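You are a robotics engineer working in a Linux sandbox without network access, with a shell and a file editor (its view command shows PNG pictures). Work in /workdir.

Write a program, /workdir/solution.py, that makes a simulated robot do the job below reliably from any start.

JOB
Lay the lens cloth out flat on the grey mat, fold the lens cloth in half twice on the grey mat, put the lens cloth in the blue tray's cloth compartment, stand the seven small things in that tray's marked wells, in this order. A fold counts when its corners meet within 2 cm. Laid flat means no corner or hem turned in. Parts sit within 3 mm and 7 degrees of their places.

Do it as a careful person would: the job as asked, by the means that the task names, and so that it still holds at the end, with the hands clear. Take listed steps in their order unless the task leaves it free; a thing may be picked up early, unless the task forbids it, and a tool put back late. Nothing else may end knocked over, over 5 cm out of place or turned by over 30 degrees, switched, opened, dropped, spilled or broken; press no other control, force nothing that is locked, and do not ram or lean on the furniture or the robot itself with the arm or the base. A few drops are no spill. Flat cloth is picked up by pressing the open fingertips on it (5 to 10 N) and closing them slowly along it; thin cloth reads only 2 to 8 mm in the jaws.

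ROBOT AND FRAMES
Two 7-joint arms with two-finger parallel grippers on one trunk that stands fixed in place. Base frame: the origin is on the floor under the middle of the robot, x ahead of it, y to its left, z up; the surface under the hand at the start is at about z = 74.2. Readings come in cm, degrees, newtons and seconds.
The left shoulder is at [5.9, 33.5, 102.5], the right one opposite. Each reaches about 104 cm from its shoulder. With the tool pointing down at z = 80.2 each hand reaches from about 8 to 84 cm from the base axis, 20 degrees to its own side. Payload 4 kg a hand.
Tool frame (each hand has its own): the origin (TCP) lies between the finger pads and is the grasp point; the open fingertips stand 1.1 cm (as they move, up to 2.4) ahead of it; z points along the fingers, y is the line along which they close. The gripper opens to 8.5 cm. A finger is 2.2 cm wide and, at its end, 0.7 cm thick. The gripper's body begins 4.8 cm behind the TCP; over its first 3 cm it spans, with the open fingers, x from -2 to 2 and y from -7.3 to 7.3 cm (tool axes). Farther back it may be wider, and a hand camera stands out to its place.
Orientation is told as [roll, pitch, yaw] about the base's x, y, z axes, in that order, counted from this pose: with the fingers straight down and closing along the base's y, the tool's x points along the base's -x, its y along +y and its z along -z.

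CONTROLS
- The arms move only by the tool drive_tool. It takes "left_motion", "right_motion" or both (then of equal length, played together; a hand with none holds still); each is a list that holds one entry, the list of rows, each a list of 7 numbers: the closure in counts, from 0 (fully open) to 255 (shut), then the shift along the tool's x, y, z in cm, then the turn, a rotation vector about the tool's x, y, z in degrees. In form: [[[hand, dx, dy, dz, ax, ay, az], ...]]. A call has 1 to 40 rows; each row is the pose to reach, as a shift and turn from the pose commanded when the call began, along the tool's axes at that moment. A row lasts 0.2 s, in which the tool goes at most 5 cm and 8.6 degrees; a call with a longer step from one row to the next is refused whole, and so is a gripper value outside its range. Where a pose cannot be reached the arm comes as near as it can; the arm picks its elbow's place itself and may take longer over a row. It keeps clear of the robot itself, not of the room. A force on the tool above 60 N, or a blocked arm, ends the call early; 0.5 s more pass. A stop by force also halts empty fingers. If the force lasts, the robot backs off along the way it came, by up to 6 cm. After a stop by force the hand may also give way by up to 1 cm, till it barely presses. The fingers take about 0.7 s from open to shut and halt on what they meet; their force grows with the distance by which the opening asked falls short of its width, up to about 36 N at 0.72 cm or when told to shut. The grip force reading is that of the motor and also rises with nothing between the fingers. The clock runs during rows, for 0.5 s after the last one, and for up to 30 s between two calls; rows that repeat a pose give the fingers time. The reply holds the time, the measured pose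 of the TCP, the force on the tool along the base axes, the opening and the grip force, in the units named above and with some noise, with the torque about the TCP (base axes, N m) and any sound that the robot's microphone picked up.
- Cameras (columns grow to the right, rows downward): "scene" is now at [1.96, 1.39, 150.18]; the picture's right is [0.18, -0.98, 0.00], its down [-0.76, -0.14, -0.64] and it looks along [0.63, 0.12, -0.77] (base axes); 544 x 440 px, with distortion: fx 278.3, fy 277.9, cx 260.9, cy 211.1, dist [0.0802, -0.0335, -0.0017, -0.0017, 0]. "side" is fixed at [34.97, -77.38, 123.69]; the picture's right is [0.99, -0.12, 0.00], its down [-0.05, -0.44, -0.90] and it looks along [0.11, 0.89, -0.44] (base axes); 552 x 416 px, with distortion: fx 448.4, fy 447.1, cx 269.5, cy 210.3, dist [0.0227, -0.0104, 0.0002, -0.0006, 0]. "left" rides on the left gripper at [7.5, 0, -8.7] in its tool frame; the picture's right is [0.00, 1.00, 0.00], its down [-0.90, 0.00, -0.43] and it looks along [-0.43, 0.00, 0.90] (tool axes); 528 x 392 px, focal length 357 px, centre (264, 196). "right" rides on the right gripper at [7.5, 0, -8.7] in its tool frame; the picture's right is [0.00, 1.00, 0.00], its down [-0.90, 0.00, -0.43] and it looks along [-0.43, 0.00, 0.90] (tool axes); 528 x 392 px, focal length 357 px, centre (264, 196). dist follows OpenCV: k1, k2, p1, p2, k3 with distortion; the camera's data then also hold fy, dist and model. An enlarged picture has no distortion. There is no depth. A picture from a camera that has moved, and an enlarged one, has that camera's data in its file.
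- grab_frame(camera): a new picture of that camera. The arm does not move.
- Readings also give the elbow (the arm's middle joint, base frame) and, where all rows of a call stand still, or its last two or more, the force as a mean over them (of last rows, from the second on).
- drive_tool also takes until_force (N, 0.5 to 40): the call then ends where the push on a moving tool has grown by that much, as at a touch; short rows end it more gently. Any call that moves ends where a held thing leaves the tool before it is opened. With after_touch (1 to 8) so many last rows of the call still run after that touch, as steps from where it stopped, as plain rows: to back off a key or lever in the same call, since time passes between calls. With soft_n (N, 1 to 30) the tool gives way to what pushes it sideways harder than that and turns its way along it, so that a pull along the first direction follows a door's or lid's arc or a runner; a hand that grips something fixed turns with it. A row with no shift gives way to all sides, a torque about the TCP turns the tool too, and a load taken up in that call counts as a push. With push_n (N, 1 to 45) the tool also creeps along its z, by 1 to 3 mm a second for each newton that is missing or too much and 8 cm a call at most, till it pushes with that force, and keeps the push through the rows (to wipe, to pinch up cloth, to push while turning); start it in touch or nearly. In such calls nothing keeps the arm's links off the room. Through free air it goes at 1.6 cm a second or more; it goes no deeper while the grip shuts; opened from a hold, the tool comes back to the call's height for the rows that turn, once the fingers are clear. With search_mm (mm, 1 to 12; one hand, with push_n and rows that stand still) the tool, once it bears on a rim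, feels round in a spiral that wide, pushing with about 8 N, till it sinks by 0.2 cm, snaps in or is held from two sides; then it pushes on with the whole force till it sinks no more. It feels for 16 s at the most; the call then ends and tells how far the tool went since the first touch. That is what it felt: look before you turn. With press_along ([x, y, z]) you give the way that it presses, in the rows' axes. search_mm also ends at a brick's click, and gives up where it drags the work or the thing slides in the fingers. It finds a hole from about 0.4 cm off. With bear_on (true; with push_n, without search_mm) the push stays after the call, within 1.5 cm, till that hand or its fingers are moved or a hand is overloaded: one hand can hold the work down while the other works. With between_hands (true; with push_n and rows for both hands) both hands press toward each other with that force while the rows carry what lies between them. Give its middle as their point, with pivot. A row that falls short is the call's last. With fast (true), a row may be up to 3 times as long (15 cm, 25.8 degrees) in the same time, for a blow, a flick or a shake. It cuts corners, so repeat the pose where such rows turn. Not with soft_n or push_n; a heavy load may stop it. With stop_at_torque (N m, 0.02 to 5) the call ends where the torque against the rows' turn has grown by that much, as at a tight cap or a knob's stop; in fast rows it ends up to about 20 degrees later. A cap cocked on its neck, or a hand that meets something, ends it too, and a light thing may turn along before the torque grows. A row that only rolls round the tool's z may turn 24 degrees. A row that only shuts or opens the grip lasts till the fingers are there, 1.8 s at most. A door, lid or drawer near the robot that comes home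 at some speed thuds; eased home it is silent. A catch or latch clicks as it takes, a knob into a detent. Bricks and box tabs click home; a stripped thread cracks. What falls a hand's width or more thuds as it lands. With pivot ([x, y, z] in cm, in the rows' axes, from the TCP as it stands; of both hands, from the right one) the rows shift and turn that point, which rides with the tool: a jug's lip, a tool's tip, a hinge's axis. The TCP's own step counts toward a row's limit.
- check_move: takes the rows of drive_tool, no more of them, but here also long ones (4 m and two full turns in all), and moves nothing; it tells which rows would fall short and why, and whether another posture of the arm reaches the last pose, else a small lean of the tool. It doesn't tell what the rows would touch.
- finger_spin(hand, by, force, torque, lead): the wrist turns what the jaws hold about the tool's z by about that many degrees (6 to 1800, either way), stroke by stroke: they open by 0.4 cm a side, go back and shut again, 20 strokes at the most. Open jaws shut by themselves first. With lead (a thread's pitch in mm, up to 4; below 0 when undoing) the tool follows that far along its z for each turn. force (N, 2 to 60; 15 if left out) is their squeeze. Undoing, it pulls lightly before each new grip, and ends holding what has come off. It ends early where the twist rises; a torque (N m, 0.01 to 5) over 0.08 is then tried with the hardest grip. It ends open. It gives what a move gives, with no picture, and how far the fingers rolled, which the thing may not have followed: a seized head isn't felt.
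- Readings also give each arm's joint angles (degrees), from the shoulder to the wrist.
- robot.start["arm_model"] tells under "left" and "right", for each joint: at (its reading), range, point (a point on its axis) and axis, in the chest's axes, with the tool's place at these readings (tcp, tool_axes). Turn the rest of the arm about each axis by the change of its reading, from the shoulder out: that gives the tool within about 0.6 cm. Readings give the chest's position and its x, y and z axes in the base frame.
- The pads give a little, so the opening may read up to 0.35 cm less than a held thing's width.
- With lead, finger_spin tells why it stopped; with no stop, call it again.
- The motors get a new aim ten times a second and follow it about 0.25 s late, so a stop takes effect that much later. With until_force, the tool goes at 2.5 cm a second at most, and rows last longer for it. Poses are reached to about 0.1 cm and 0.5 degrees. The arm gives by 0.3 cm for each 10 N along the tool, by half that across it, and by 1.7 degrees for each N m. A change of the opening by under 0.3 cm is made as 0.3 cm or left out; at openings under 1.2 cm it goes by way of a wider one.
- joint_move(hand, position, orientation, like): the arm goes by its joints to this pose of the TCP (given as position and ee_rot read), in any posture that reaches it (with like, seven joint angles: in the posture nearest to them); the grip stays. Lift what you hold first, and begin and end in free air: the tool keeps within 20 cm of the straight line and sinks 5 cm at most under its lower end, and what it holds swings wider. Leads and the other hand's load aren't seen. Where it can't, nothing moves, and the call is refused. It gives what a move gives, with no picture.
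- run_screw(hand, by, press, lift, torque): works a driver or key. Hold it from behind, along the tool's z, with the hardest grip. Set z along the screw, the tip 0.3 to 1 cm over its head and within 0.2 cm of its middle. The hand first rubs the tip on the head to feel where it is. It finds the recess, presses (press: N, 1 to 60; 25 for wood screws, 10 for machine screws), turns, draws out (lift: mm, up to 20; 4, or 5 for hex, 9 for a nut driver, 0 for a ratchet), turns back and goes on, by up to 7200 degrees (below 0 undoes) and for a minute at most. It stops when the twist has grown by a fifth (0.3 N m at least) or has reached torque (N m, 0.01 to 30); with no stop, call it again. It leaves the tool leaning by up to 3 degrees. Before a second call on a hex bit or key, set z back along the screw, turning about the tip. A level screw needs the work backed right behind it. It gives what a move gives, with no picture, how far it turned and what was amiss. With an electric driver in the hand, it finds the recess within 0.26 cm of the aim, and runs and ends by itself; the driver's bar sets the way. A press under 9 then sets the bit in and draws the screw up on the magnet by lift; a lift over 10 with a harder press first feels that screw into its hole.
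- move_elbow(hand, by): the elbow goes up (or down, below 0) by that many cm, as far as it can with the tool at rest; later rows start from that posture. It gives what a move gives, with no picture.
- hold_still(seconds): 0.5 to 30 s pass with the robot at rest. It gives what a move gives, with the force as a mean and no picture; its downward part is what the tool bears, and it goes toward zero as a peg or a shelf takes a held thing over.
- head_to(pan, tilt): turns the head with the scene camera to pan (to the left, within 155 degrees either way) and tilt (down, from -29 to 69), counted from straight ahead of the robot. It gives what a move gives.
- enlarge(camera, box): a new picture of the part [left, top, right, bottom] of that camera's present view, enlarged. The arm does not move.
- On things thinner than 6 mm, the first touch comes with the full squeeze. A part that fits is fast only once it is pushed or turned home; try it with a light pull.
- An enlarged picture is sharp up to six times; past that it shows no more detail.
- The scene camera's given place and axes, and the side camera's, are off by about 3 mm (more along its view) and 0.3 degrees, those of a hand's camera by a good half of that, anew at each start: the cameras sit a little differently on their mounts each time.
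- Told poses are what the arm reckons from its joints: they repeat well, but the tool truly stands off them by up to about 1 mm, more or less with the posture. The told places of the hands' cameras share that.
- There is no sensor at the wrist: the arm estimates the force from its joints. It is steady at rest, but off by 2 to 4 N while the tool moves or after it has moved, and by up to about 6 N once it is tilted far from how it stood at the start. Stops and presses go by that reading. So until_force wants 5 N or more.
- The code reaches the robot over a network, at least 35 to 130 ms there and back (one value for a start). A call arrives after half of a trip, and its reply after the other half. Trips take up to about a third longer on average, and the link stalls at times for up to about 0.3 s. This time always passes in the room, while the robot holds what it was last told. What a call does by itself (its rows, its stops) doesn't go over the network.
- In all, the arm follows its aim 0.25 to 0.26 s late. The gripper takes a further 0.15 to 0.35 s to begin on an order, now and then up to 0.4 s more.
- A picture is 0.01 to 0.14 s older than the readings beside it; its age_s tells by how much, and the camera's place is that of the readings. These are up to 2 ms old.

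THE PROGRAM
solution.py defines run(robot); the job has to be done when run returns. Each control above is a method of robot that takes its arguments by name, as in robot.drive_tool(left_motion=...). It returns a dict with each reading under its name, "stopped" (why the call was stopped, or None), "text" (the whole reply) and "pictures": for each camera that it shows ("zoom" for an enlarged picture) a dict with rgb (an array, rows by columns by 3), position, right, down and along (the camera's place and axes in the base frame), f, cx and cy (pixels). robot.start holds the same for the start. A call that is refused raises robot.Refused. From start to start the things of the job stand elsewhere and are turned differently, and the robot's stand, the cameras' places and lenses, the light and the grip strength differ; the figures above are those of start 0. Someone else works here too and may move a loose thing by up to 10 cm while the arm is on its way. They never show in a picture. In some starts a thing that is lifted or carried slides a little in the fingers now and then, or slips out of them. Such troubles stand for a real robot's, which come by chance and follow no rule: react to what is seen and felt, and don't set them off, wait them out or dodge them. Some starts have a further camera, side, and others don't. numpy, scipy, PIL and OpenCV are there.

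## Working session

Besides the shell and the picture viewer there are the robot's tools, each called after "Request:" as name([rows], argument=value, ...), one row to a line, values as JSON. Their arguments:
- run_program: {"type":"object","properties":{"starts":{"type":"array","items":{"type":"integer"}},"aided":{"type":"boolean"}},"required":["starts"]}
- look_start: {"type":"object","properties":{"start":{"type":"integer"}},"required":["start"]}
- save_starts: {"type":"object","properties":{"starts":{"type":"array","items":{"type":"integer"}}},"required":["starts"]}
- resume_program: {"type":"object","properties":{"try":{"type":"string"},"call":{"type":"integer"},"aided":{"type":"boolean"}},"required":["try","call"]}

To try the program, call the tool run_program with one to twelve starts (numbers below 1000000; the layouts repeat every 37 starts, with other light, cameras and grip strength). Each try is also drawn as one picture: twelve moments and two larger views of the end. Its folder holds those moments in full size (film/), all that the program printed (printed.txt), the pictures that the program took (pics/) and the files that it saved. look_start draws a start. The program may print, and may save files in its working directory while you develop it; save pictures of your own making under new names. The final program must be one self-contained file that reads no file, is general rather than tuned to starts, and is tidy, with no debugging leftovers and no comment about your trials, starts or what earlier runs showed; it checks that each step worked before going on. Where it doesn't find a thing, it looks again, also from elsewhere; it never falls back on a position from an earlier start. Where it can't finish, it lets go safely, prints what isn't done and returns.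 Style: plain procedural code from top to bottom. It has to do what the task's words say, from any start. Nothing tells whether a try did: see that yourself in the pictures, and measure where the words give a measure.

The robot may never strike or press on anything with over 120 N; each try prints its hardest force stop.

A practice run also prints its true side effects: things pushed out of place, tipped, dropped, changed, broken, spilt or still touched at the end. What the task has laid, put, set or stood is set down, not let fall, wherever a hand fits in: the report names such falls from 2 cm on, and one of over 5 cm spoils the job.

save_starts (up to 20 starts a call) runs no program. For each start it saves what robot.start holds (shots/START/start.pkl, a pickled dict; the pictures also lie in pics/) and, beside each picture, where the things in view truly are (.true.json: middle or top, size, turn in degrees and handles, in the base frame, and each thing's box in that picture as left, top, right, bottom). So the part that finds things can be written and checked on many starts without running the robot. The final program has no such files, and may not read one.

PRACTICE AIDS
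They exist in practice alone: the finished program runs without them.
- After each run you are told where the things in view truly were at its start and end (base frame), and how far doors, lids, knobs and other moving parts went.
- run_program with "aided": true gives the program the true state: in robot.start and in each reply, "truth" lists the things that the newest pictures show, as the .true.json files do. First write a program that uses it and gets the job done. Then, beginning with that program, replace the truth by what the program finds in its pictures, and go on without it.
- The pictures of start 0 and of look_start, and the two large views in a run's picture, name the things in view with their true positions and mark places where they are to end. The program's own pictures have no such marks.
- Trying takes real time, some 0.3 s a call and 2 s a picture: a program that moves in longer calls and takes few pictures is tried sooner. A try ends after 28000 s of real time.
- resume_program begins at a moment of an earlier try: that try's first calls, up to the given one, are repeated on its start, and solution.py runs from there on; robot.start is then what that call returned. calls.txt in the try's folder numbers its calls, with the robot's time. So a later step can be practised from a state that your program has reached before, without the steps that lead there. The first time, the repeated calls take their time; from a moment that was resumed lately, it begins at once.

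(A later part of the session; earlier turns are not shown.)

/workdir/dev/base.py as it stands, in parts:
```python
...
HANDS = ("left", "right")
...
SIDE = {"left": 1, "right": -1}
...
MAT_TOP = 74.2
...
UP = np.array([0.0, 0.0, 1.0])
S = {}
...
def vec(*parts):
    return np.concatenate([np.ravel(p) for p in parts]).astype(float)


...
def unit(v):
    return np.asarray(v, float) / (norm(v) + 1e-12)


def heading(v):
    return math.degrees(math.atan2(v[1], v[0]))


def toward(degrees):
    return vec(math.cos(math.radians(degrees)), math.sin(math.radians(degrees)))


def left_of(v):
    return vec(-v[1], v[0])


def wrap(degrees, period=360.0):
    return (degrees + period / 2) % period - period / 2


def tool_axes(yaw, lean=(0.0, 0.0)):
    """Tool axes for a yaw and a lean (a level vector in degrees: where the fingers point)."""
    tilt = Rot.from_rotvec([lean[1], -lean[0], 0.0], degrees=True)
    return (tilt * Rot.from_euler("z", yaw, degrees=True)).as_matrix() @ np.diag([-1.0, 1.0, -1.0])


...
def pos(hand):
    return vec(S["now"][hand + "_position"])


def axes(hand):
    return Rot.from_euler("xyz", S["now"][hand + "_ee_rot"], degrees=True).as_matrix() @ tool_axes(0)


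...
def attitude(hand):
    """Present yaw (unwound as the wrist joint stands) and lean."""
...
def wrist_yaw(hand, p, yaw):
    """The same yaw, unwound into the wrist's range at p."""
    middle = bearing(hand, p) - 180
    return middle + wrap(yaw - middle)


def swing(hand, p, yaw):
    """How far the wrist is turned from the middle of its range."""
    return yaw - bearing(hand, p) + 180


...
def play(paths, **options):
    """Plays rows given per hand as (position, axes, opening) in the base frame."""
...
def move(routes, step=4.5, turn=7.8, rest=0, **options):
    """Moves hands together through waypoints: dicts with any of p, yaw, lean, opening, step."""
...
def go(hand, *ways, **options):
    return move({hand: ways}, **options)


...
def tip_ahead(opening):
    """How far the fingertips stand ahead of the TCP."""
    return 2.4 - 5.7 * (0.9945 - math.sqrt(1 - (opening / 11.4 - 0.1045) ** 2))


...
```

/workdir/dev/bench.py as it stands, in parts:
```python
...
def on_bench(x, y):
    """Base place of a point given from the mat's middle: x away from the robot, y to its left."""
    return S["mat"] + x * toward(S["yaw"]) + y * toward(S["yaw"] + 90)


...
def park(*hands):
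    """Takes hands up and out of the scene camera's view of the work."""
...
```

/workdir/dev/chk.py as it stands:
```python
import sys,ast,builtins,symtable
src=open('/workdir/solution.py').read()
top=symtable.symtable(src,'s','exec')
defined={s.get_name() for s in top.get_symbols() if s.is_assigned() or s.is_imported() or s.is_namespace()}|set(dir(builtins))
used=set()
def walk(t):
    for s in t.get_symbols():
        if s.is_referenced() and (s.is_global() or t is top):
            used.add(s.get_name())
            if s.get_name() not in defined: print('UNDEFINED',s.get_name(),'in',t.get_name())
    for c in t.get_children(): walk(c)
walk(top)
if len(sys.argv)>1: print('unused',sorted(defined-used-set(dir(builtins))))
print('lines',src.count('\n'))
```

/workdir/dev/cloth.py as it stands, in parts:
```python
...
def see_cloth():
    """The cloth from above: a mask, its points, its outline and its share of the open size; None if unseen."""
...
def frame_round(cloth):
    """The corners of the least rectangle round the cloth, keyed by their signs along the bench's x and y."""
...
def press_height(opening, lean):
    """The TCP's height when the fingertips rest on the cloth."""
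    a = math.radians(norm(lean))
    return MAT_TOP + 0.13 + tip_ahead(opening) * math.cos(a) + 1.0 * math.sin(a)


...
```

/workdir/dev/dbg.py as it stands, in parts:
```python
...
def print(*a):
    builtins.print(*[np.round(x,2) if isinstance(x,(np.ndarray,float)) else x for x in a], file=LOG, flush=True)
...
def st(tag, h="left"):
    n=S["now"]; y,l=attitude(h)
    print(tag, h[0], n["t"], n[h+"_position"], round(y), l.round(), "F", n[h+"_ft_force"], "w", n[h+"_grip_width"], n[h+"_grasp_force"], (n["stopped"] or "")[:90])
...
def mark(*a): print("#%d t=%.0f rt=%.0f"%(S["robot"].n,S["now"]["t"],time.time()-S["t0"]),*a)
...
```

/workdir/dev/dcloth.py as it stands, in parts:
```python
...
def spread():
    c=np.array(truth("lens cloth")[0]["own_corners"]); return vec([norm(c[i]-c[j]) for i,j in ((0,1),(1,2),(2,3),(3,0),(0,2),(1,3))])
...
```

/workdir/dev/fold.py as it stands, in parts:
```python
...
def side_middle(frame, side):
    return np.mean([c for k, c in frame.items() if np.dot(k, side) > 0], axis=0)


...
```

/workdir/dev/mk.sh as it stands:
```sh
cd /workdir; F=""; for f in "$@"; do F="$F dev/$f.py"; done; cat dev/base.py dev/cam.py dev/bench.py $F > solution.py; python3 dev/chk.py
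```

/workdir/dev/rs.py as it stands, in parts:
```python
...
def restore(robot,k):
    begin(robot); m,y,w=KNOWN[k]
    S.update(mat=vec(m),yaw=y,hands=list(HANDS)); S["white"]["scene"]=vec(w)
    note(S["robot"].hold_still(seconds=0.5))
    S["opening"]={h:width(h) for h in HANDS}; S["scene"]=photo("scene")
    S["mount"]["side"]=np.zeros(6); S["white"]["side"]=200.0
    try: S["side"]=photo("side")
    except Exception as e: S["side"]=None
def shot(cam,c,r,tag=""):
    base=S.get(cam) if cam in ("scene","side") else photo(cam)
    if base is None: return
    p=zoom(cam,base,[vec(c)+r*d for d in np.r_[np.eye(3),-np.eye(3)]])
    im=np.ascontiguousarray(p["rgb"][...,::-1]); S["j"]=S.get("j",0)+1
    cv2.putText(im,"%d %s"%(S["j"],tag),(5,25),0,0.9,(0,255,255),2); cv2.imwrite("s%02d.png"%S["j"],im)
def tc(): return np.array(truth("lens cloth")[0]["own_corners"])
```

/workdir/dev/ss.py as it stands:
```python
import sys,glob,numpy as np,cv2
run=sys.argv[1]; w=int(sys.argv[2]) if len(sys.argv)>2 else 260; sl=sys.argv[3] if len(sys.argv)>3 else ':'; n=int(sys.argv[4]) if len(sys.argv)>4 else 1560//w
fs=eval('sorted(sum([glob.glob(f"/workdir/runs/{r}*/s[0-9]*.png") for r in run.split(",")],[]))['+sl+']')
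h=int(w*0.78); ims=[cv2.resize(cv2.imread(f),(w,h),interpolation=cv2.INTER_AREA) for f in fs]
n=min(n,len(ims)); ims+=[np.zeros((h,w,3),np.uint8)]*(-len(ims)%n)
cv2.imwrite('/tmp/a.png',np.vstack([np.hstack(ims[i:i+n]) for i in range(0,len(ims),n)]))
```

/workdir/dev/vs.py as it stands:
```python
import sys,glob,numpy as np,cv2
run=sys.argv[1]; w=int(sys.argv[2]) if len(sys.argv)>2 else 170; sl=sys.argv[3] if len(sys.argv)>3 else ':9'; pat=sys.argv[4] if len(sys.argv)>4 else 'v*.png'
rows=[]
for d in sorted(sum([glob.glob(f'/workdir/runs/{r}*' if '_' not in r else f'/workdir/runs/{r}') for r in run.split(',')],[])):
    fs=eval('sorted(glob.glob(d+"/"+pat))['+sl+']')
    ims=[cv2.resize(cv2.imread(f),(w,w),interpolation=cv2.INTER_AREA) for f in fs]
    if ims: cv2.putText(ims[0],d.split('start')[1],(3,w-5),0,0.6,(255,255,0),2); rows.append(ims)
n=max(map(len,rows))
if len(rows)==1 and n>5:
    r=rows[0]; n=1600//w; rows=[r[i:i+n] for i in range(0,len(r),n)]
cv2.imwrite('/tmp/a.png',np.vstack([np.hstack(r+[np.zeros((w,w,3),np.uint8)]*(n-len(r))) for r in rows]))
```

View /tmp/a.png

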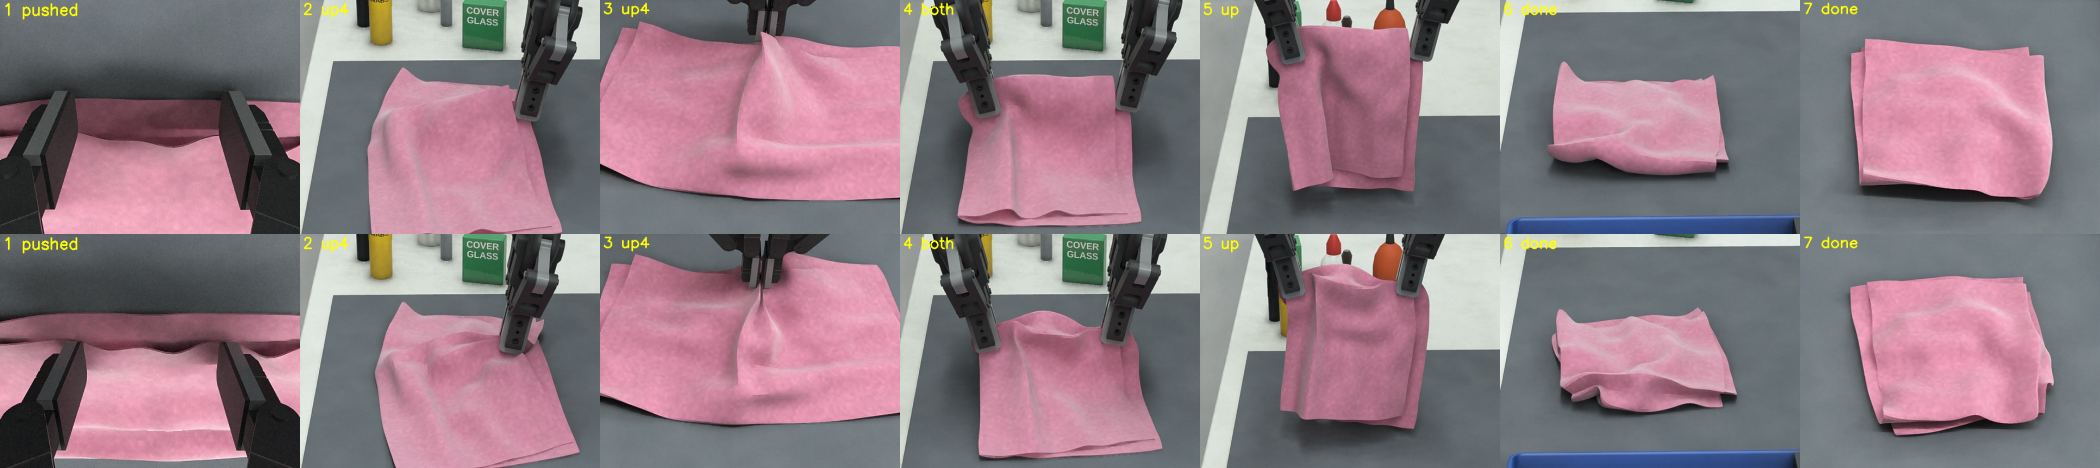

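```bash
cd /workdir; python3 dev/vs.py 027 250 :6; for s in 7 16 20 26; do echo "== $s"; grep -v "^    #" runs/027_start$s/log.txt | sed -e 's/size.*gaps \[[^]]*\]//' | cut -c1-125 | tail -22; done; grep -h cloth runs/019_start27/log.txt | tail -3
```

```text
== 7
#33 t=72 rt=142 see 1 share 0.22  0.21 [[8.4, 43.1], [12.8, 37.1], [16.1, 22.4], [7.5, 38.2]]
   pinch left [ 9.96 23.9 ] -166 [-0. -0.] cost 0 w 0.27 err 0.1
   lay [0.27] 48.29
#47 t=104 rt=436 see 2 share 0.4  0.4 [[-10.2, -5.5], [1.1, -7.2], [11.2, 13.1], [7.9, 5.0]]
   pinch left [10.88 15.08] -86 [ 0. -0.] cost 25 w 0.99 err 0.06
   pinch right [-7.48 -3.79] -266 [-0.  0.] cost 0 w 0.21 err 0.09
   lay [0.96, 0.21] 32.82
   two: 41.48 1 12
#62 t=140 rt=698 see 3 share 0.42  0.43 [[12.7, -18.3], [-5.4, -0.1], [12.2, 13.7], [-0.7, 3.0]]
   pinch left [0.01 0.53] -72 [ 0. -0.] cost 30 w 0.24 err 0.08
   pinch right [ 10.86 -14.18] -222 [-0.  0.] cost 0 w 0.21 err 0.06
   lay [0.24, 0.21] 19.37
   two: -48.01 -1 18
#77 t=176 rt=952 see 4 share 0.43  0.45 [[-21.1, -11.1], [-20.3, 12.2], [5.5, 13.3], [-18.6, 11.9]]
   pinch left [ 2.29 12.43] -268 [-0.  0.] cost 30 w 0.33 err 0.04
   pinch right [-19.24 -10.47] -268 [-0.  0.] cost 0 w 0.33 err 0.1
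   lay [0.33, 0.33] 33.04
   two: 43.39 1 12
#92 t=214 rt=1202 see 5 share 0.46  0.46 [[11.4, -17.0], [-5.9, -1.7], [13.1, 18.3], [-2.7, 1.9]]
#92 t=214 rt=1202 late
== 16
#33 t=67 rt=141 see 1 share 0.19  0.2 [[8.4, 40.6], [11.8, 33.3], [14.5, 17.4], [5.6, 34.8]]
   pinch left [10.29 19.9 ] -176 [-0. -0.] cost 0 w 0.29 err 0.03
   lay [0.29] 48.55
#47 t=103 rt=416 see 2 share 0.4  0.41 [[0.1, -9.6], [-3.8, -6.1], [16.5, 14.0], [1.1, 4.4]]
   pinch left [12.27 13.13] -116 [-0. -0.] cost 0 w 0.91 err 0.05
   pinch right [ 3.6  -7.63] -296 [0. 0.] cost 0 w 0.21 err 0.01
   lay [0.91, 0.21] 29.87
   two: 25.87 1 18
#62 t=137 rt=681 see 3 share 0.52  0.54 [[16.8, -21.7], [4.0, -3.5], [20.9, 15.9], [-1.5, -0.4]]
   pinch left [ 3.96 -0.74] -65 [ 0. -0.] cost 15 w 0.21 err 0.11
   pinch right [ 18.13 -16.37] -230 [-0.  0.] cost 0 w 0.23 err 0.09
   lay [0.21, 0.23] 21.59
   two: -40.01 -1 18
#77 t=174 rt=969 see 4 share 0.59  0.62 [[-17.2, -12.7], [-3.3, -0.7], [7.5, 11.8], [-15.8, 11.4]]
   pinch left [ 4.77 10.1 ] -89 [ 0. -0.] cost 25 w 0.21 err 0.26
   pinch right [-16.47 -10.42] -269 [-0.  0.] cost 0 w 0.21 err 0.47
   lay [0.21, 0.21] 34.78
   two: 43.94 1 12
#93 t=209 rt=1233 see 5 share 0.53  0.53 [[10.0, -18.7], [-2.7, -3.8], [13.2, 18.2], [-8.5, 2.0]]
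#93 t=209 rt=1233 late
== 20
#33 t=72 rt=141 see 1 share 0.25  0.26 [[12.7, 43.2], [15.0, 36.5], [16.7, 20.4], [5.0, 34.2]]
   pinch left [10.89 23.7 ] -184 [-0.  0.] cost 0 w 0.28 err 0.06
   lay [0.28] 48.73
#47 t=104 rt=386 see 2 share 0.44  0.46 [[-10.2, -8.8], [0.8, -11.3], [16.9, 12.6], [4.9, 5.4]]
   pinch left [15.24 11.77] -97 [-0.5  -3.97] cost 28 w 0.15 err 0.03
   pinch right [-7.27 -6.72] -277 [0. 0.] cost 0 w 0.25 err 0.01
   lay [0.15, 0.25] 33.89
   two: 52.24 1 12
#62 t=141 rt=675 see 3 share 0.48  0.49 [[11.5, -18.6], [-6.0, -1.7], [11.4, 17.1], [-9.4, -1.8]]
   pinch left [10.21 13.4 ] -139 [-0. -0.] cost 0 w 0.19 err 0.15
   pinch right [-4.03 -1.34] -304 [0. 0.] cost 15 w 0.25 err 0.07
   lay [0.19, 0.25] 21.22
   two: 49.44 -1 18
#77 t=178 rt=990 see 4 share 0.45  0.47 [[4.0, -16.2], [-18.9, -11.3], [-19.7, 11.0], [-17.5, -13.7]]
   pinch left [-16.53   9.71] -188 [-0.  0.] cost 30 w 0.37 err 0.13
   pinch right [  2.95 -13.91] -188 [-0.  0.] cost 0 w 0.96 err 0.07
   lay [0.37, 0.28] 30.91
   two: -37.35 1 12
#92 t=214 rt=1235 see 5 share 0.5  0.5 [[12.7, -14.8], [-1.2, 2.0], [12.1, 19.7], [-6.9, 2.8]]
#92 t=214 rt=1235 late
== 26
#33 t=69 rt=154 see 1 share 0.2  0.21 [[10.6, 34.6], [13.0, 25.9], [10.6, 12.7], [16.0, 20.7]]
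   pinch left [ 9.51 15.82] -188 [-0.  0.] cost 0 w 0.32 err 0.08
   lay [0.32] 48.44
#47 t=101 rt=459 see 2 share 0.34  0.35 [[-6.3, -2.5], [-3.4, -8.1], [15.8, 10.6], [13.3, 7.8]]
   pinch left [ 9.79 12.31] -135 [-0. -0.] cost 0 w 0.32 err 0.08
   pinch right [-4.04 -2.2 ] -300 [0. 0.] cost 15 w 0.24 err 0.09
   lay [0.32, 0.19] 20.06
   two: 44.74 -1 18
#62 t=140 rt=855 see 3 share 0.3  0.32 [[-13.8, -11.3], [-5.4, -10.3], [-14.1, 14.3], [-11.6, 9.4]]
   pinch left [-16.76   9.97] -86 [ 0. -0.] cost 15 w 0.35 err 0.09
   pinch right [-9.89 -7.86] -251 [-0.  0.] cost 0 w 0.19 err 0.08
   lay [0.35, 0.19] 21.66
   two: -18.83 1 18
#77 t=179 rt=1221 see 4 share 0.46  0.46 [[-2.7, -2.6], [15.3, -13.8], [21.0, 12.8], [13.5, 11.6]]
#77 t=179 rt=1221 late
   cloth [[56.2, 1.1, 74.7], [54.7, 2.0, 74.9], [56.0, 1.2, 74.9], [56.0, -2.5, 74.3]] 0.18
   cloth [[56.3, -2.5, 74.7], [54.9, -2.4, 75.0], [56.1, -3.5, 74.8], [56.2, -4.2, 74.3]] 0.26
   cloth [[56.3, -2.5, 74.7], [54.9, -2.4, 75.0], [56.1, -3.5, 74.8], [56.2, -4.2, 74.3]] 0.26
```

View /tmp/a.png

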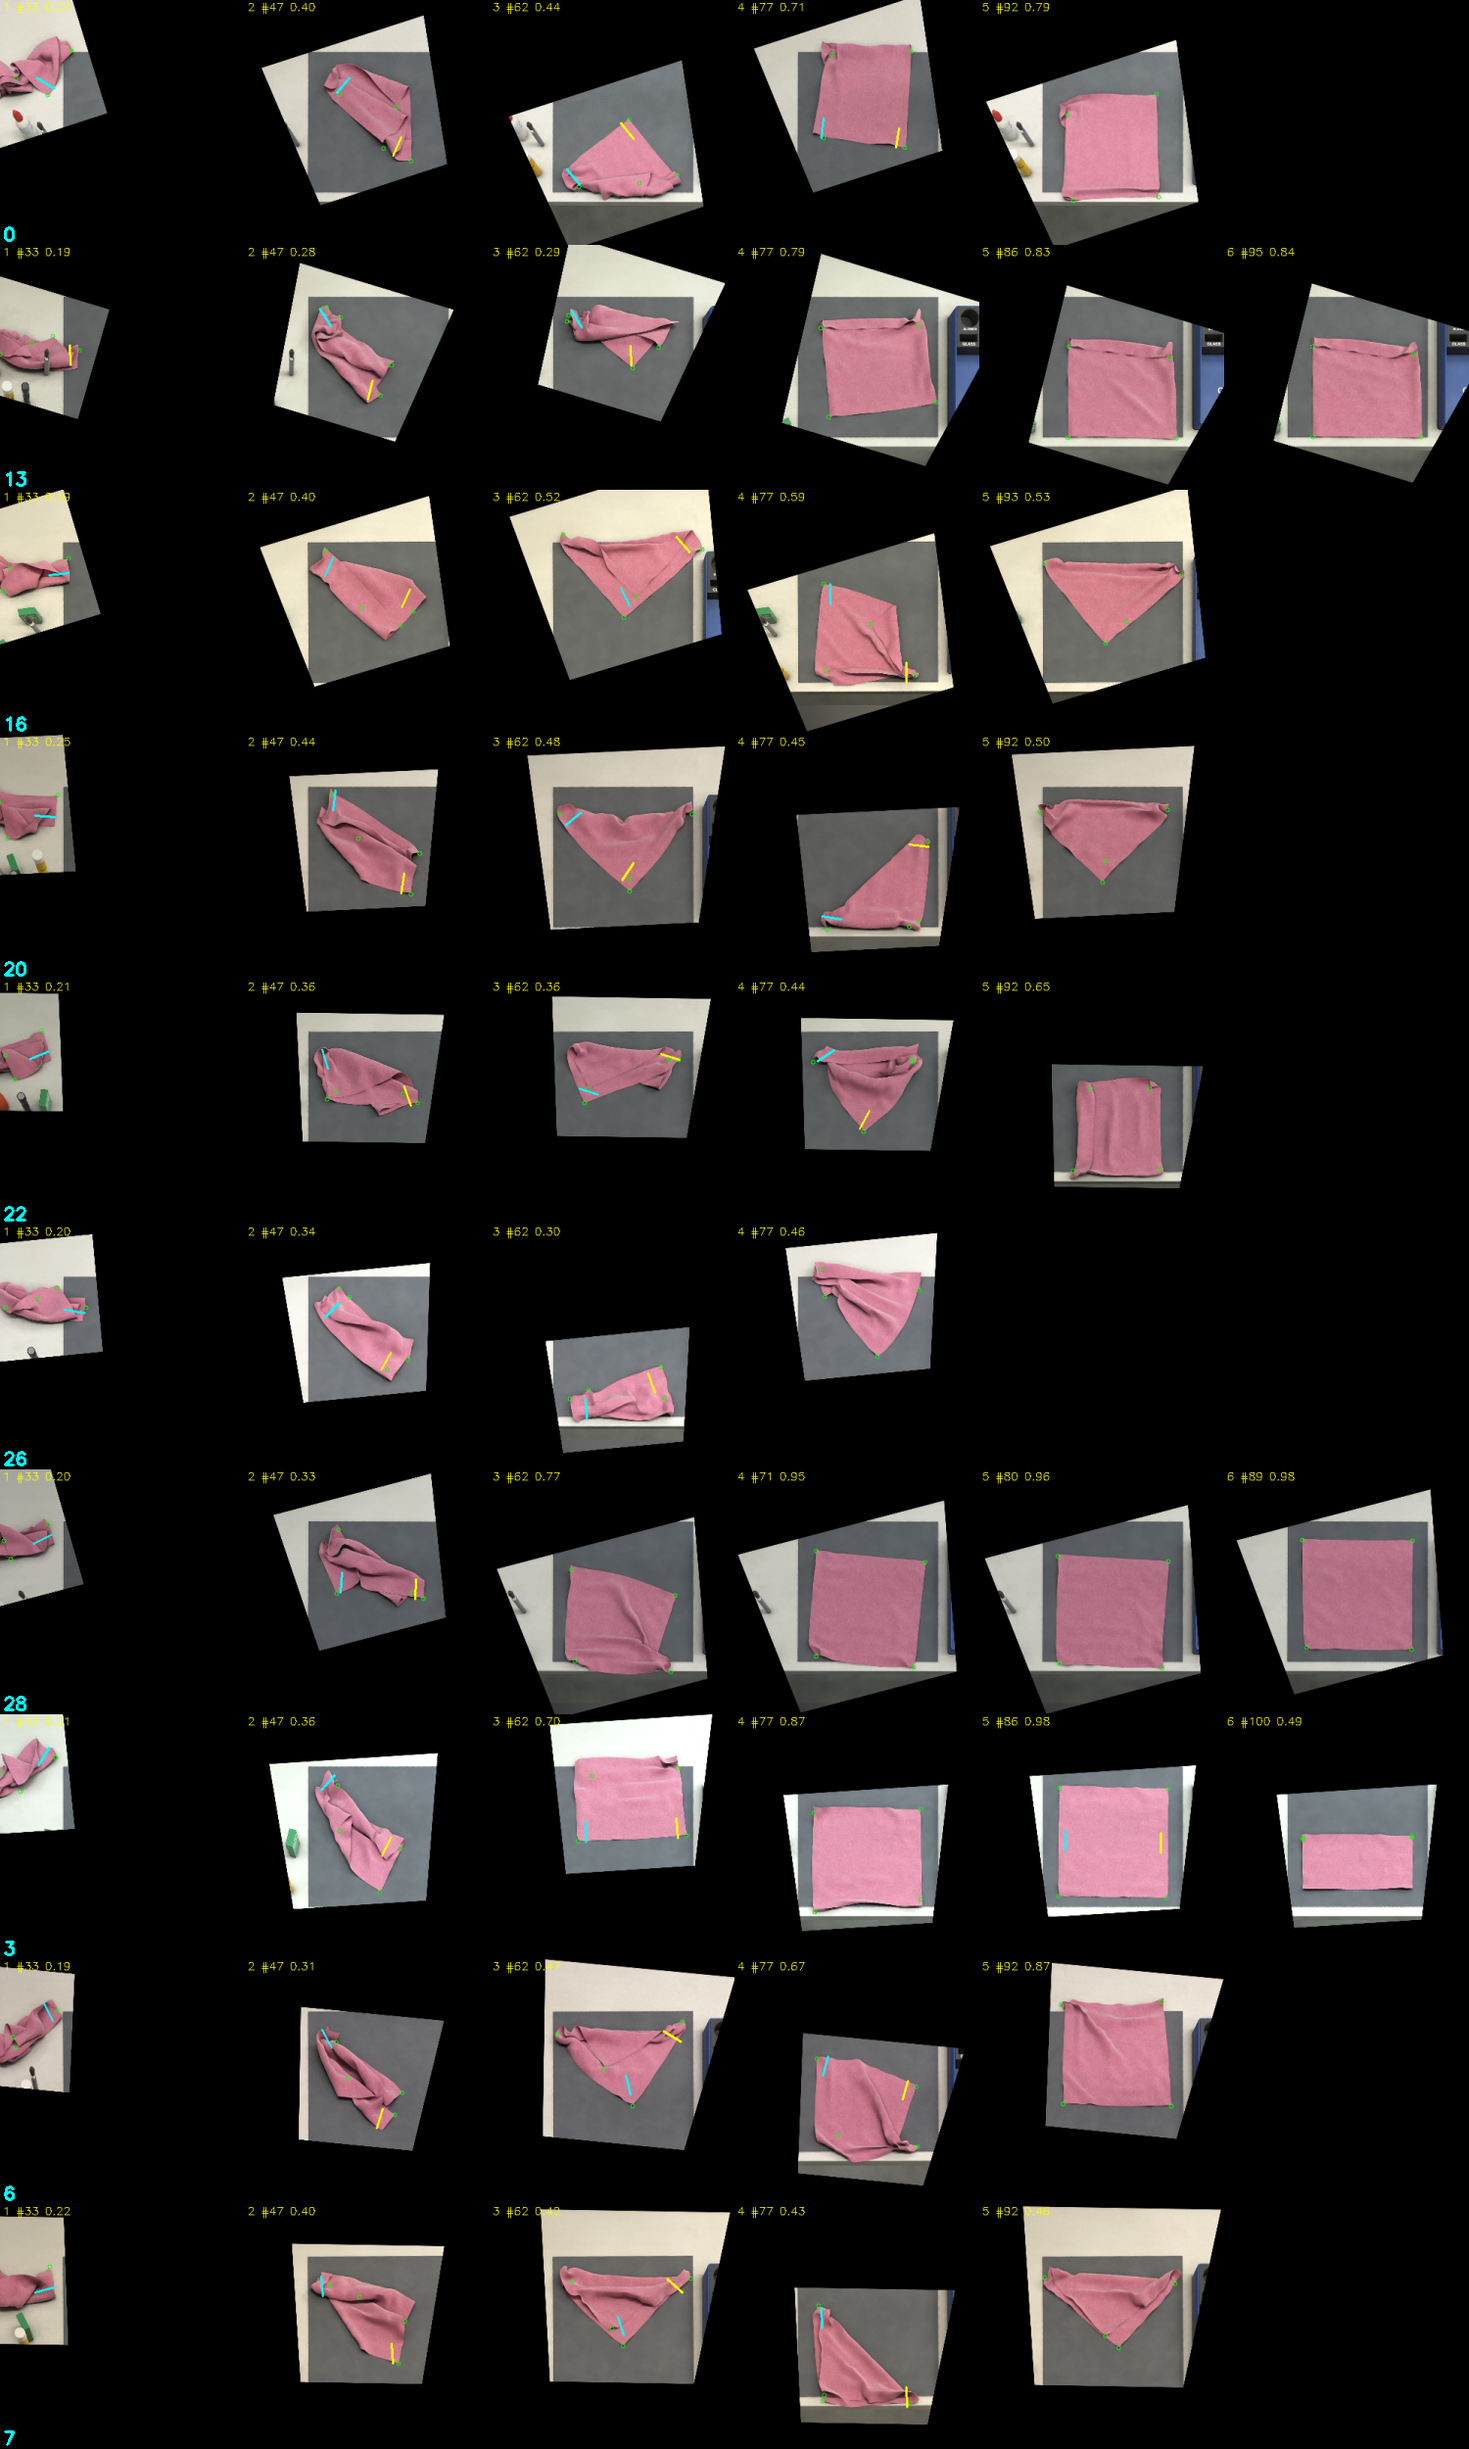

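```bash
cd /workdir; tail -3 runs/030_start3/calls.txt; cat > dev/e23.py <<'E'
def plough(h,edge,inward,op=6.8,out=0.7,tilt=4.0):
    xy=edge+(op/2-out)*inward; lean=tilt*inward
    yaw=min((wrist_yaw(h,vec(xy,77),heading(inward)+s) for s in (90,-90)),key=lambda y:abs(swing(h,vec(xy,77),y)))
    go(h,dict(p=vec(pos(h)[:2],max(pos(h)[2],90))),dict(p=vec(xy,90),yaw=yaw,lean=lean,opening=op),dict(p=vec(xy,78)),dict(p=vec(xy,MAT_TOP+0.4+tip_ahead(op)),step=1))
    p,R=pos(h),axes(h)
    play({h:[(p,R,op)]*4+[(p+vec((op-g)/2*inward,0),R,g) for g in np.linspace(op,1.5,11)[1:]]+[(p+vec((op-1.5)/2*inward,0),R,0)]*3},push_n=8); st("plough",h)
def run(robot):
    restore(robot,3)
    c=tc()[:,:2]; edge=(c[0]+c[3])/2; out=unit(left_of(c[0]-c[3])); spine=edge-14.6*out
    far,near="right","left"; op=6
    yaw={h:wrist_yaw(h,edge,heading(out*SIDE[h])) for h in HANDS}
    lean0=0*out; inset=-0.25
    p=edge-5.0*out
    go(far,dict(p=vec(p,90),yaw=yaw[far],lean=lean0,opening=op),dict(p=vec(p,77.4)))
    go(far,dict(p=pos(far)-2*UP,step=0.5),until_force=5)
    go(far,dict(p=pos(far)-0.1*UP),dict(p=pos(far)+vec(-1.5*out,-0.1),step=0.5),rest=1)
    spots={near:spine+1.5*out,far:edge-inset*out}
    go(far,dict(p=pos(far)+2*UP),dict(p=vec(spots[far],78)),dict(p=vec(spots[far],press_height(op,lean0)+0.15),step=1),rest=1)
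    play({far:[(pos(far),axes(far),g) for g in (op,op,op,op,0)]},push_n=8); st("pinch",far)
    go(far,dict(p=vec(spots[far]+1.0*out,80.5),lean=-12*out,step=1.5))
    go(near,dict(p=vec(spots[near]-6*out,96),yaw=yaw[near],lean=14*out,opening=5),dict(p=vec(spots[near],79)),dict(p=vec(spots[near],press_height(5,14*out)+0.2),step=1))
    shot(near,vec(spots[near],75),7,"nose")
    play({near:[(pos(near),axes(near),g) for g in (5,5,5,5,0)]},push_n=8); st("pinch",near)
    dz={near:0,far:1}; spots[far]=spots[far]+0.5*out
    move({h:[dict(p=vec(spots[h],z+dz[h]),step=1.5) for z in (81,91.5)] for h in HANDS},rest=2); shot("side",vec(edge-7*out,82),12,"up"); print(tc().tolist()); st("up",near); st("up",far)
    way=-left_of(out)
    move({h:[dict(p=vec(spots[h]+s*way,z+dz[h]*(z>78)),step=2) for s,z in ((-15,91.5),(-12,89.8),(-4,86),(2,82),(6,78.7),(10,77.4))] for h in HANDS}); print(tc().tolist())
    shot("side",vec(edge-7*out+5*way,76),11,"laid"); print(tc().tolist())
    move({h:[dict(opening=4)] for h in HANDS},rest=3)
    move({h:[dict(p=pos(h)+vec(-SIDE[h]*4*out,10))] for h in HANDS})
    c=see_cloth(); shot("side",vec(c["middle"],75),11,"done"); shot("scene",vec(c["middle"],75),11,"done"); print(tc().tolist(),spread()); mark("PAD")
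    h="right"; fr=frame_round(c); e=side_middle(fr,(0,-1)); inward=unit(side_middle(fr,(0,1))-e)
    plough(h,e,inward); shot("scene",vec(c["middle"],75),11,"plough"); print(tc().tolist(),spread())
    go(h,dict(p=pos(h)+vec(0,0,2),step=1),dict(p=pos(h)+vec(2*inward,8),step=1.5),dict(p=pos(h)+vec(3*inward,15),step=1.5),rest=2); shot("side",pos(h)-6*UP,11,"hang"); print(tc().tolist(),spread()); st("hang",h)
    T=on_bench(-6.7,-32); w=-toward(S["yaw"]+90); y=attitude(h)[0]; y-=wrap(y-S["yaw"],180)
    go(h,*[dict(p=vec(T+s*w,z),yaw=y,lean=(0,0),step=2) for s,z in ((-14,91),(-9,87),(-3,82.5),(1,79),(2.5,77.8))])
    shot("scene",vec(T,76),13,"in")
    go(h,dict(opening=6),rest=3); go(h,dict(p=pos(h)+10*UP)); park(h)
    shot("scene",vec(T,76),13,"end"); shot("side",vec(T,76),13,"end"); print(tc().tolist(),spread())
E
sh dev/mk.sh cloth fold dbg dcloth tobs rs e23
```

```text
126 284.7 s enlarge
127 284.9 s enlarge
128 285.0 s enlarge
lines 958
```

Request:
resume_program(try="027_start3", call=100, aided=true)

```text
start 3: the program ran to its end; ended at 307 s after 37 calls; force stops 0; side effects: none; picture: runs/032_start3/film.png
truly, at the start (base frame, cm): lens cloth middle [67.0, 28.2, 75.9], its own corners [[61.4, 36.9, 74.1], [68.5, 30.5, 74.1], [72.9, 15.4, 74.1], [63.7, 25.0, 76.2]], 20% lying open; grey mat top [51.5, -5.5, 74.2], turned -90.0 degrees; blue tray's cloth compartment top [44.8, -37.5, 74.4], turned -90.0 degrees; air blower middle [49.9, 32.1, 79.2], turned -85.0 degrees; lens fluid bottle middle [42.6, 27.9, 78.6], turned -23.0 degrees; swab tube middle [37.2, 18.6, 78.5], turned -102.0 degrees; pen torch middle [35.2, 23.0, 78.1], turned -118.0 degrees; lens brush middle [44.2, 23.0, 78.4], turned -74.0 degrees;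 cover glass box middle [48.1, 17.1, 76.5], turned -14.0 degrees; cover glass box middle [37.0, 38.6, 76.5], turned 97.0 degrees
truly, at the end (base frame, cm): lens cloth middle [44.8, -35.7, 75.0], its own corners [[51.3, -28.2, 74.5], [51.5, -29.9, 74.5], [52.5, -31.8, 76.7], [50.6, -27.9, 75.6]], 26% lying open; grey mat top [51.5, -5.5, 74.2], turned -90.0 degrees; blue tray's cloth compartment top [44.8, -37.5, 74.4], turned -90.0 degrees; air blower middle [49.9, 32.1, 79.2], turned -85.0 degrees; lens fluid bottle middle [42.6, 27.9, 78.6], turned -23.0 degrees; swab tube middle [37.2, 18.6, 78.5], turned -102.0 degrees; pen torch middle [35.2, 23.0, 78.1], turned -118.0 degrees; lens brush middle [44.2, 23.0, 78.4], turned -74.0 degrees; cover glass box middle [48.1, 17.1, 76.5], turned -14.0 degrees; cover glass box middle [37.0, 38.6, 76.5], turned 97.0 degrees; lens care tray middle [50.0, -37.5, 75.7], turned -90.0 degrees
```

```bash
cd /workdir; cut -c1-170 runs/032_start3/log.txt; python3 dev/ss.py 032 310 : 5
```

```text
pinch r 244.5 [51.39, -5.07, 76.77] -179 [0. 0.] F [-1.1, 3.1, 8.0] w 0.29 7.6 
pinch l 261.7 [38.09, -5.83, 76.83] -359 [14.  0.] F [-0.7, 1.6, 8.2] w 0.55 3.8 
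[[53.1, -7.7, 77.5], [52.8, -7.6, 78.5], [52.3, -3.3, 78.7], [52.2, -5.1, 77.2]]
up l 264.7 [38.02, -5.76, 91.15] -359 [14.  0.] F [-0.7, -0.8, -1.2] w 0.24 20.9 
up r 264.7 [51.82, -5.63, 92.47] -179 [-12.  -1.] F [-1.3, 0.5, -0.7] w 0.24 6.6 
[[53.1, -7.7, 77.5], [52.8, -7.6, 78.5], [52.3, -3.3, 78.7], [52.2, -5.1, 77.2]]
[[51.9, -3.0, 74.3], [51.9, -4.1, 74.3], [52.1, -3.8, 76.0], [51.3, -2.5, 75.2]]
#23 t=283 rt=315 see 1 share 0.25 size [15.86 16.08] gaps [1.47 1.59 2.12 0.76] 0.26 [[0.4, 2.5], [0.4, 1.5], [0.5, 1.6], [-0.3, 3.0]]
[[51.9, -3.0, 74.3], [51.9, -4.0, 74.3], [52.0, -3.9, 76.0], [51.2, -2.5, 75.2]] [1.   1.71 1.8  1.24 1.93 1.88]
#25 t=283 rt=317 PAD
plough r 292.2 [45.13, -13.46, 76.78] -184 [1. 4.] F [0.6, -4.7, 7.8] w 0.64 12.3 
[[51.8, -2.9, 74.3], [51.9, -4.0, 74.3], [51.8, -3.8, 76.1], [51.0, -2.4, 75.2]] [1.1  1.81 1.85 1.3  2.01 2.04]
[[50.1, -11.6, 76.6], [50.3, -12.2, 78.3], [51.7, -11.2, 82.8], [50.2, -9.6, 76.6]] [1.81 4.82 6.58 2.   6.42 3.11]
hang r 295.8 [45.27, -10.37, 91.39] -184 [0. 4.] F [-2.5, 0.3, -0.7] w 0.44 7.4 
[[51.3, -28.2, 74.5], [51.5, -29.9, 74.5], [52.5, -31.8, 76.7], [50.6, -27.9, 75.6]] [1.71 3.07 4.48 1.34 4.39 2.45]
```

View /tmp/a.png

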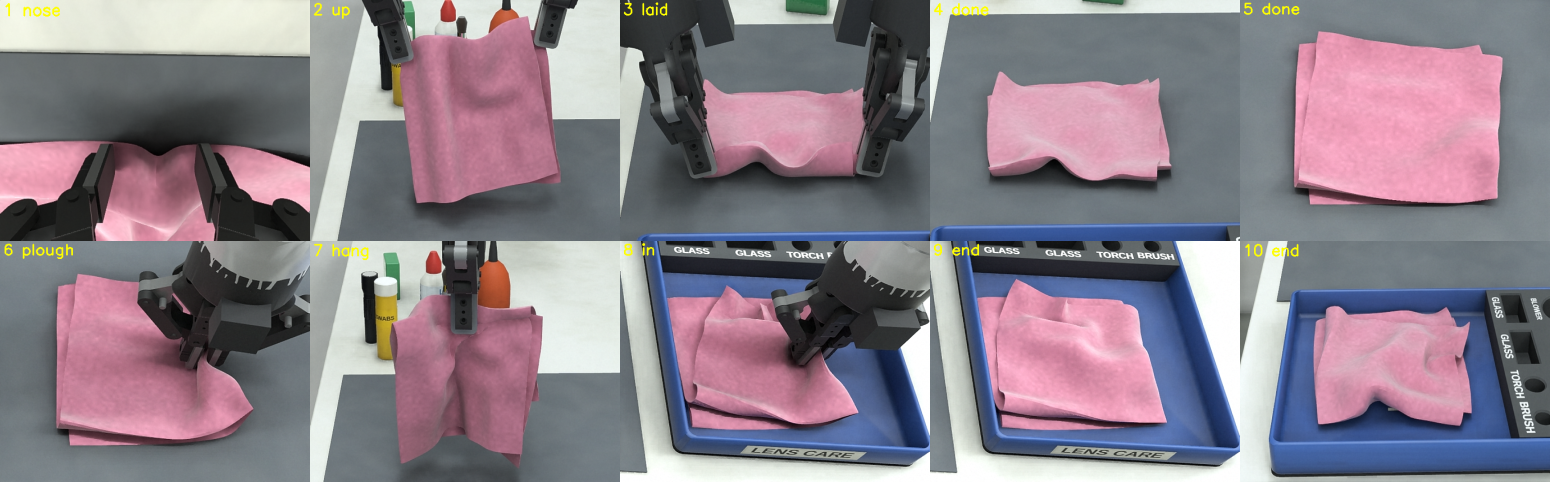

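```bash
cd /workdir; cat > dev/e24.py <<'E'
def tips(h,tag): shot(h,pos(h)+1.0*axes(h)[:,2],4.5,tag)
def run(robot):
    restore(robot,3); c=see_cloth()
    h="right"; fr=frame_round(c); edge=side_middle(fr,(0,-1)); inward=unit(side_middle(fr,(0,1))-edge)
    near=c["outline"][abs((c["outline"]-edge)@left_of(inward))<1.2]; edge=edge+((near-edge)@inward).min()*inward
    op=7.0; out=0.6
    xy=edge+(op/2-out)*inward; lean=3.5*inward
    yaw=min((wrist_yaw(h,vec(xy,77),heading(inward)+s) for s in (90,-90)),key=lambda y:abs(swing(h,vec(xy,77),y)))
    go(h,dict(p=vec(xy,90),yaw=yaw,lean=lean,opening=op),dict(p=vec(xy,77.3)))
    go(h,dict(p=pos(h)-2*UP,step=0.4),until_force=5); st("touch",h); tips(h,"touch")
    p=pos(h)-0.1*UP
    go(h,dict(p=p),dict(p=p+vec(1.8*inward,0),step=0.5),rest=1); st("slide",h); tips(h,"slide 1.8"); print(tc().tolist())
    go(h,dict(p=p+vec(3.6*inward,0),step=0.5),rest=1); st("slide",h); tips(h,"slide 3.6"); shot("side",vec(edge,76),9,"rolled"); print(tc().tolist())
    p=pos(h); base=p[:2]-op/2*inward; R=tool_axes(yaw)
    play({h:[(vec(base+g/2*inward,MAT_TOP+0.9+tip_ahead(g)),R,g) for g in list(np.linspace(op,1.5,9))]+[(vec(base+0.7*inward,MAT_TOP+0.9+2.4),R,0)]*5}); st("shut",h); tips(h,"shut"); print(tc().tolist())
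    go(h,dict(p=pos(h)+vec(1*inward,6),step=1.5),dict(p=pos(h)+vec(2*inward,14),step=1.5),rest=2); shot("side",pos(h)-6*UP,11,"hang"); shot("scene",pos(h)-6*UP,11,"hang"); print(tc().tolist(),spread()); st("hang",h)
    T=on_bench(-6.7,-32); w=-toward(S["yaw"]+90); y=attitude(h)[0]; y-=wrap(y-S["yaw"],180)
    go(h,*[dict(p=vec(T+s*w,z),yaw=y,lean=-a*w,step=2) for s,z,a in ((-20,92,0),(-15,89,10),(-7,85.5,25),(0,82,40),(7.2,78.3,45))])
    shot("scene",vec(T,76),13,"in"); print(tc().tolist(),spread())
    go(h,dict(opening=2.5),rest=3); go(h,dict(p=pos(h)-4*axes(h)[:,2],step=1.5),dict(p=pos(h)+10*UP)); park(h)
    shot("scene",vec(T,76),13,"end"); shot("side",vec(T,76),13,"end"); print(tc().tolist(),spread())
E
sh dev/mk.sh cloth fold dbg dcloth tobs rs e24
```

```text
lines 940
```

Request:
resume_program(try="032_start3", call=125, aided=true)

```text
start 3: the program ran to its end; ended at 320 s after 30 calls; force stops 0; side effects: none; picture: runs/033_start3/film.png
truly, at the start (base frame, cm): lens cloth middle [67.0, 28.2, 75.9], its own corners [[61.4, 36.9, 74.1], [68.5, 30.5, 74.1], [72.9, 15.4, 74.1], [63.7, 25.0, 76.2]], 20% lying open; grey mat top [51.5, -5.5, 74.2], turned -90.0 degrees; blue tray's cloth compartment top [44.8, -37.5, 74.4], turned -90.0 degrees; air blower middle [49.9, 32.1, 79.2], turned -85.0 degrees; lens fluid bottle middle [42.6, 27.9, 78.6], turned -23.0 degrees; swab tube middle [37.2, 18.6, 78.5], turned -102.0 degrees; pen torch middle [35.2, 23.0, 78.1], turned -118.0 degrees; lens brush middle [44.2, 23.0, 78.4], turned -74.0 degrees; cover glass box middle [48.1, 17.1, 76.5], turned -14.0 degrees; cover glass box middle [37.0, 38.6, 76.5], turned 97.0 degrees
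truly, at the end (base frame, cm): lens cloth middle [45.1, -40.8, 75.7], its own corners [[52.4, -36.1, 74.5], [49.6, -30.6, 74.7], [51.9, -37.4, 76.3], [51.4, -35.7, 75.2]], 24% lying open; grey mat top [51.5, -5.5, 74.2], turned -90.0 degrees; blue tray's cloth compartment top [44.8, -37.6, 74.4], turned -90.0 degrees; air blower middle [49.9, 32.1, 79.2], turned -85.0 degrees; lens fluid bottle middle [42.6, 27.9, 78.6], turned -23.0 degrees; swab tube middle [37.2, 18.6, 78.5], turned -102.0 degrees; pen torch middle [35.2, 23.0, 78.1], turned -118.0 degrees; lens brush middle [44.2, 23.0, 78.4], turned -74.0 degrees; cover glass box middle [48.1, 17.1, 76.5], turned -14.0 degrees; cover glass box middle [37.0, 38.6, 76.5], turned 97.0 degrees; lens care tray middle [50.0, -37.6, 75.7], turned -90.0 degrees
```

```bash
cd /workdir; cut -c1-170 runs/033_start3/log.txt; python3 dev/ss.py 033 310 : 5
```

```text
#6 t=286 rt=6 see 1 share 0.25 size [15.84 16.08] gaps [1.52 1.44 2.11 0.76] 0.26 [[0.4, 2.5], [0.4, 1.5], [0.5, 1.6], [-0.3, 3.0]]
touch r 291.6 [44.52, -15.22, 76.04] -184 [0. 3.] F [-0.7, -0.2, 0.5] w 7.04 0.4 stopped in row 5 (right hand): the force on the tool changed by as much as was asked; the
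slide r 294.1 [44.69, -13.6, 76.02] -184 [0. 3.] F [-0.3, -3.5, 2.6] w 7.13 2.4 
[[51.8, -2.9, 74.3], [51.9, -4.0, 74.3], [51.9, -3.9, 76.1], [51.2, -2.4, 75.2]]
slide r 295.9 [44.71, -11.68, 75.98] -184 [0. 3.] F [-1.7, -4.3, 5.1] w 7.15 4.0 
[[51.8, -2.9, 74.3], [51.9, -4.0, 74.3], [51.9, -3.6, 76.2], [51.1, -2.2, 75.2]]
shut r 304.7 [44.53, -14.3, 77.42] -184 [-0.  1.] F [-1.3, 1.2, 3.3] w 0.59 4.8 
[[51.6, -6.8, 74.4], [51.8, -6.5, 74.3], [51.0, -7.8, 75.6], [50.5, -6.5, 75.1]]
[[51.9, -12.1, 81.3], [49.2, -14.8, 75.7], [51.7, -9.3, 84.1], [51.0, -10.4, 81.5]] [ 6.78 10.35  2.91  1.93  3.96  7.5 ]
hang r 308.1 [44.67, -12.23, 91.31] -184 [-0.  0.] F [-0.7, 0.1, 1.0] w 0.4 21.8 
[[52.3, -36.2, 74.5], [49.6, -30.6, 74.6], [51.6, -37.2, 76.2], [51.3, -35.7, 75.2]] [6.22 7.08 1.83 1.32 2.09 5.41]
[[52.4, -36.1, 74.5], [49.6, -30.6, 74.7], [51.9, -37.4, 76.3], [51.4, -35.7, 75.2]] [6.17 7.35 2.09 1.28 2.28 5.43]
```

View /tmp/a.png

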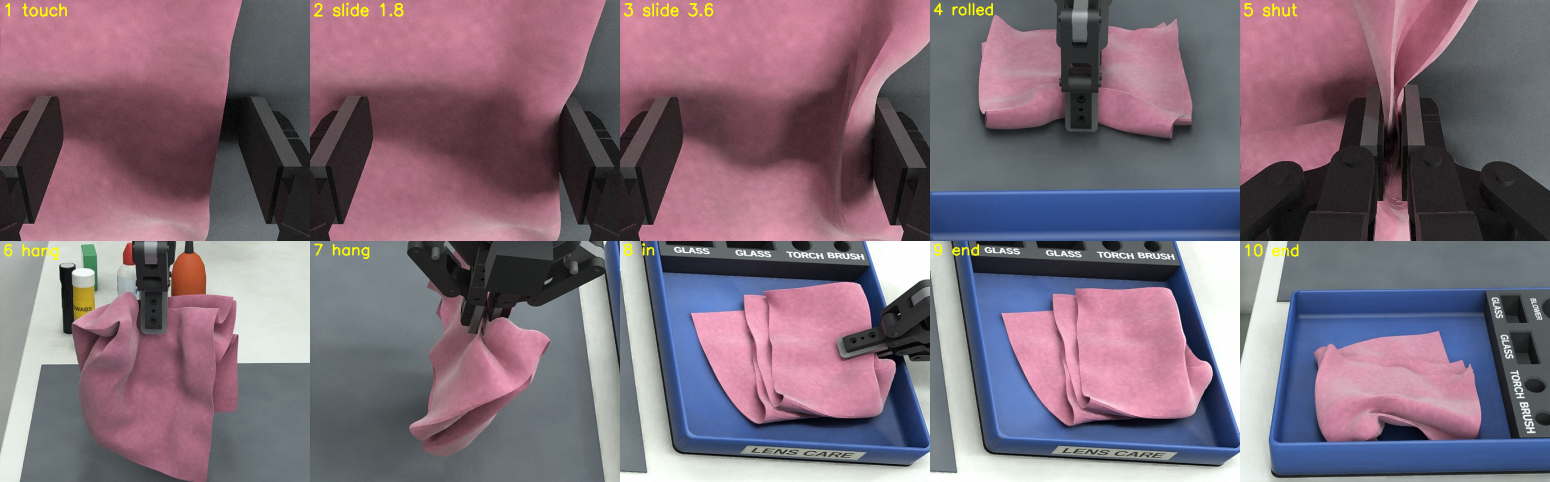

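```bash
cd /workdir; python3 - <<'E'
s=open('dev/e24.py').read()
a=s.index("    op=7.0"); b=s.index("    go(h,dict(p=pos(h)+vec(1*inward,6)")
s=s[:a]+'''    op=4.4; out=0.7
    xy=edge+(op/2-out)*inward; lean=5*inward
    yaw=min((wrist_yaw(h,vec(xy,77),heading(inward)+s) for s in (90,-90)),key=lambda y:abs(swing(h,vec(xy,77),y)))
    go(h,dict(p=vec(xy-0.17*inward,90),yaw=yaw,lean=lean,opening=op),dict(p=vec(xy-0.17*inward,77.5)))
    go(h,dict(p=pos(h)-2*UP,step=0.4),until_force=5); st("touch",h); tips(h,"touch")
    p,R=pos(h),axes(h)
    def row(g): return (p+vec((op-g)/2*inward,tip_ahead(g)-tip_ahead(op)-0.05),R,g)
    play({h:[row(g) for g in np.linspace(op,2.4,6)[1:]]+[row(2.4)]}); st("half",h); tips(h,"half"); print(tc().tolist())
    play({h:[row(g) for g in np.linspace(2.4,1.2,4)[1:]]+[row(0.8)[:2]+(0,)]*5}); st("shut",h); tips(h,"shut"); print(tc().tolist())
'''+s[b:]
s=s.replace("(7.2,78.3,45)","(5.5,78.3,45)")
open('dev/e25.py','w').write(s)
E
sh dev/mk.sh cloth fold dbg dcloth tobs rs e25
```

```text
lines 939
```

Request:
resume_program(try="032_start3", call=125, aided=true)

```text
start 3: the program ran to its end; ended at 311 s after 26 calls; force stops 0; side effects: none; picture: runs/034_start3/film.png
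truly, at the start (base frame, cm): lens cloth middle [67.0, 28.2, 75.9], its own corners [[61.4, 36.9, 74.1], [68.5, 30.5, 74.1], [72.9, 15.4, 74.1], [63.7, 25.0, 76.2]], 20% lying open; grey mat top [51.5, -5.5, 74.2], turned -90.0 degrees; blue tray's cloth compartment top [44.8, -37.5, 74.4], turned -90.0 degrees; air blower middle [49.9, 32.1, 79.2], turned -85.0 degrees; lens fluid bottle middle [42.6, 27.9, 78.6], turned -23.0 degrees; swab tube middle [37.2, 18.6, 78.5], turned -102.0 degrees; pen torch middle [35.2, 23.0, 78.1], turned -118.0 degrees; lens brush middle [44.2, 23.0, 78.4], turned -74.0 degrees; cover glass box middle [48.1, 17.1, 76.5], turned -14.0 degrees; cover glass box middle [37.0, 38.6, 76.5], turned 97.0 degrees
truly, at the end (base frame, cm): lens cloth middle [44.1, -36.3, 74.8], its own corners [[49.5, -27.8, 75.5], [48.4, -27.9, 75.3], [51.5, -30.6, 76.2], [48.4, -27.9, 76.2]], 27% lying open; grey mat top [51.5, -5.5, 74.2], turned -90.0 degrees; blue tray's cloth compartment top [44.7, -37.8, 74.4], turned -89.0 degrees; air blower middle [49.9, 32.1, 79.2], turned -85.0 degrees; lens fluid bottle middle [42.6, 27.9, 78.6], turned -23.0 degrees; swab tube middle [37.2, 18.6, 78.5], turned -102.0 degrees; pen torch middle [35.2, 23.0, 78.1], turned -118.0 degrees; lens brush middle [44.2, 23.0, 78.4], turned -74.0 degrees; cover glass box middle [48.1, 17.1, 76.5], turned -14.0 degrees; cover glass box middle [37.0, 38.6, 76.5], turned 97.0 degrees; lens care tray middle [49.9, -37.8, 75.7], turned -89.0 degrees
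```

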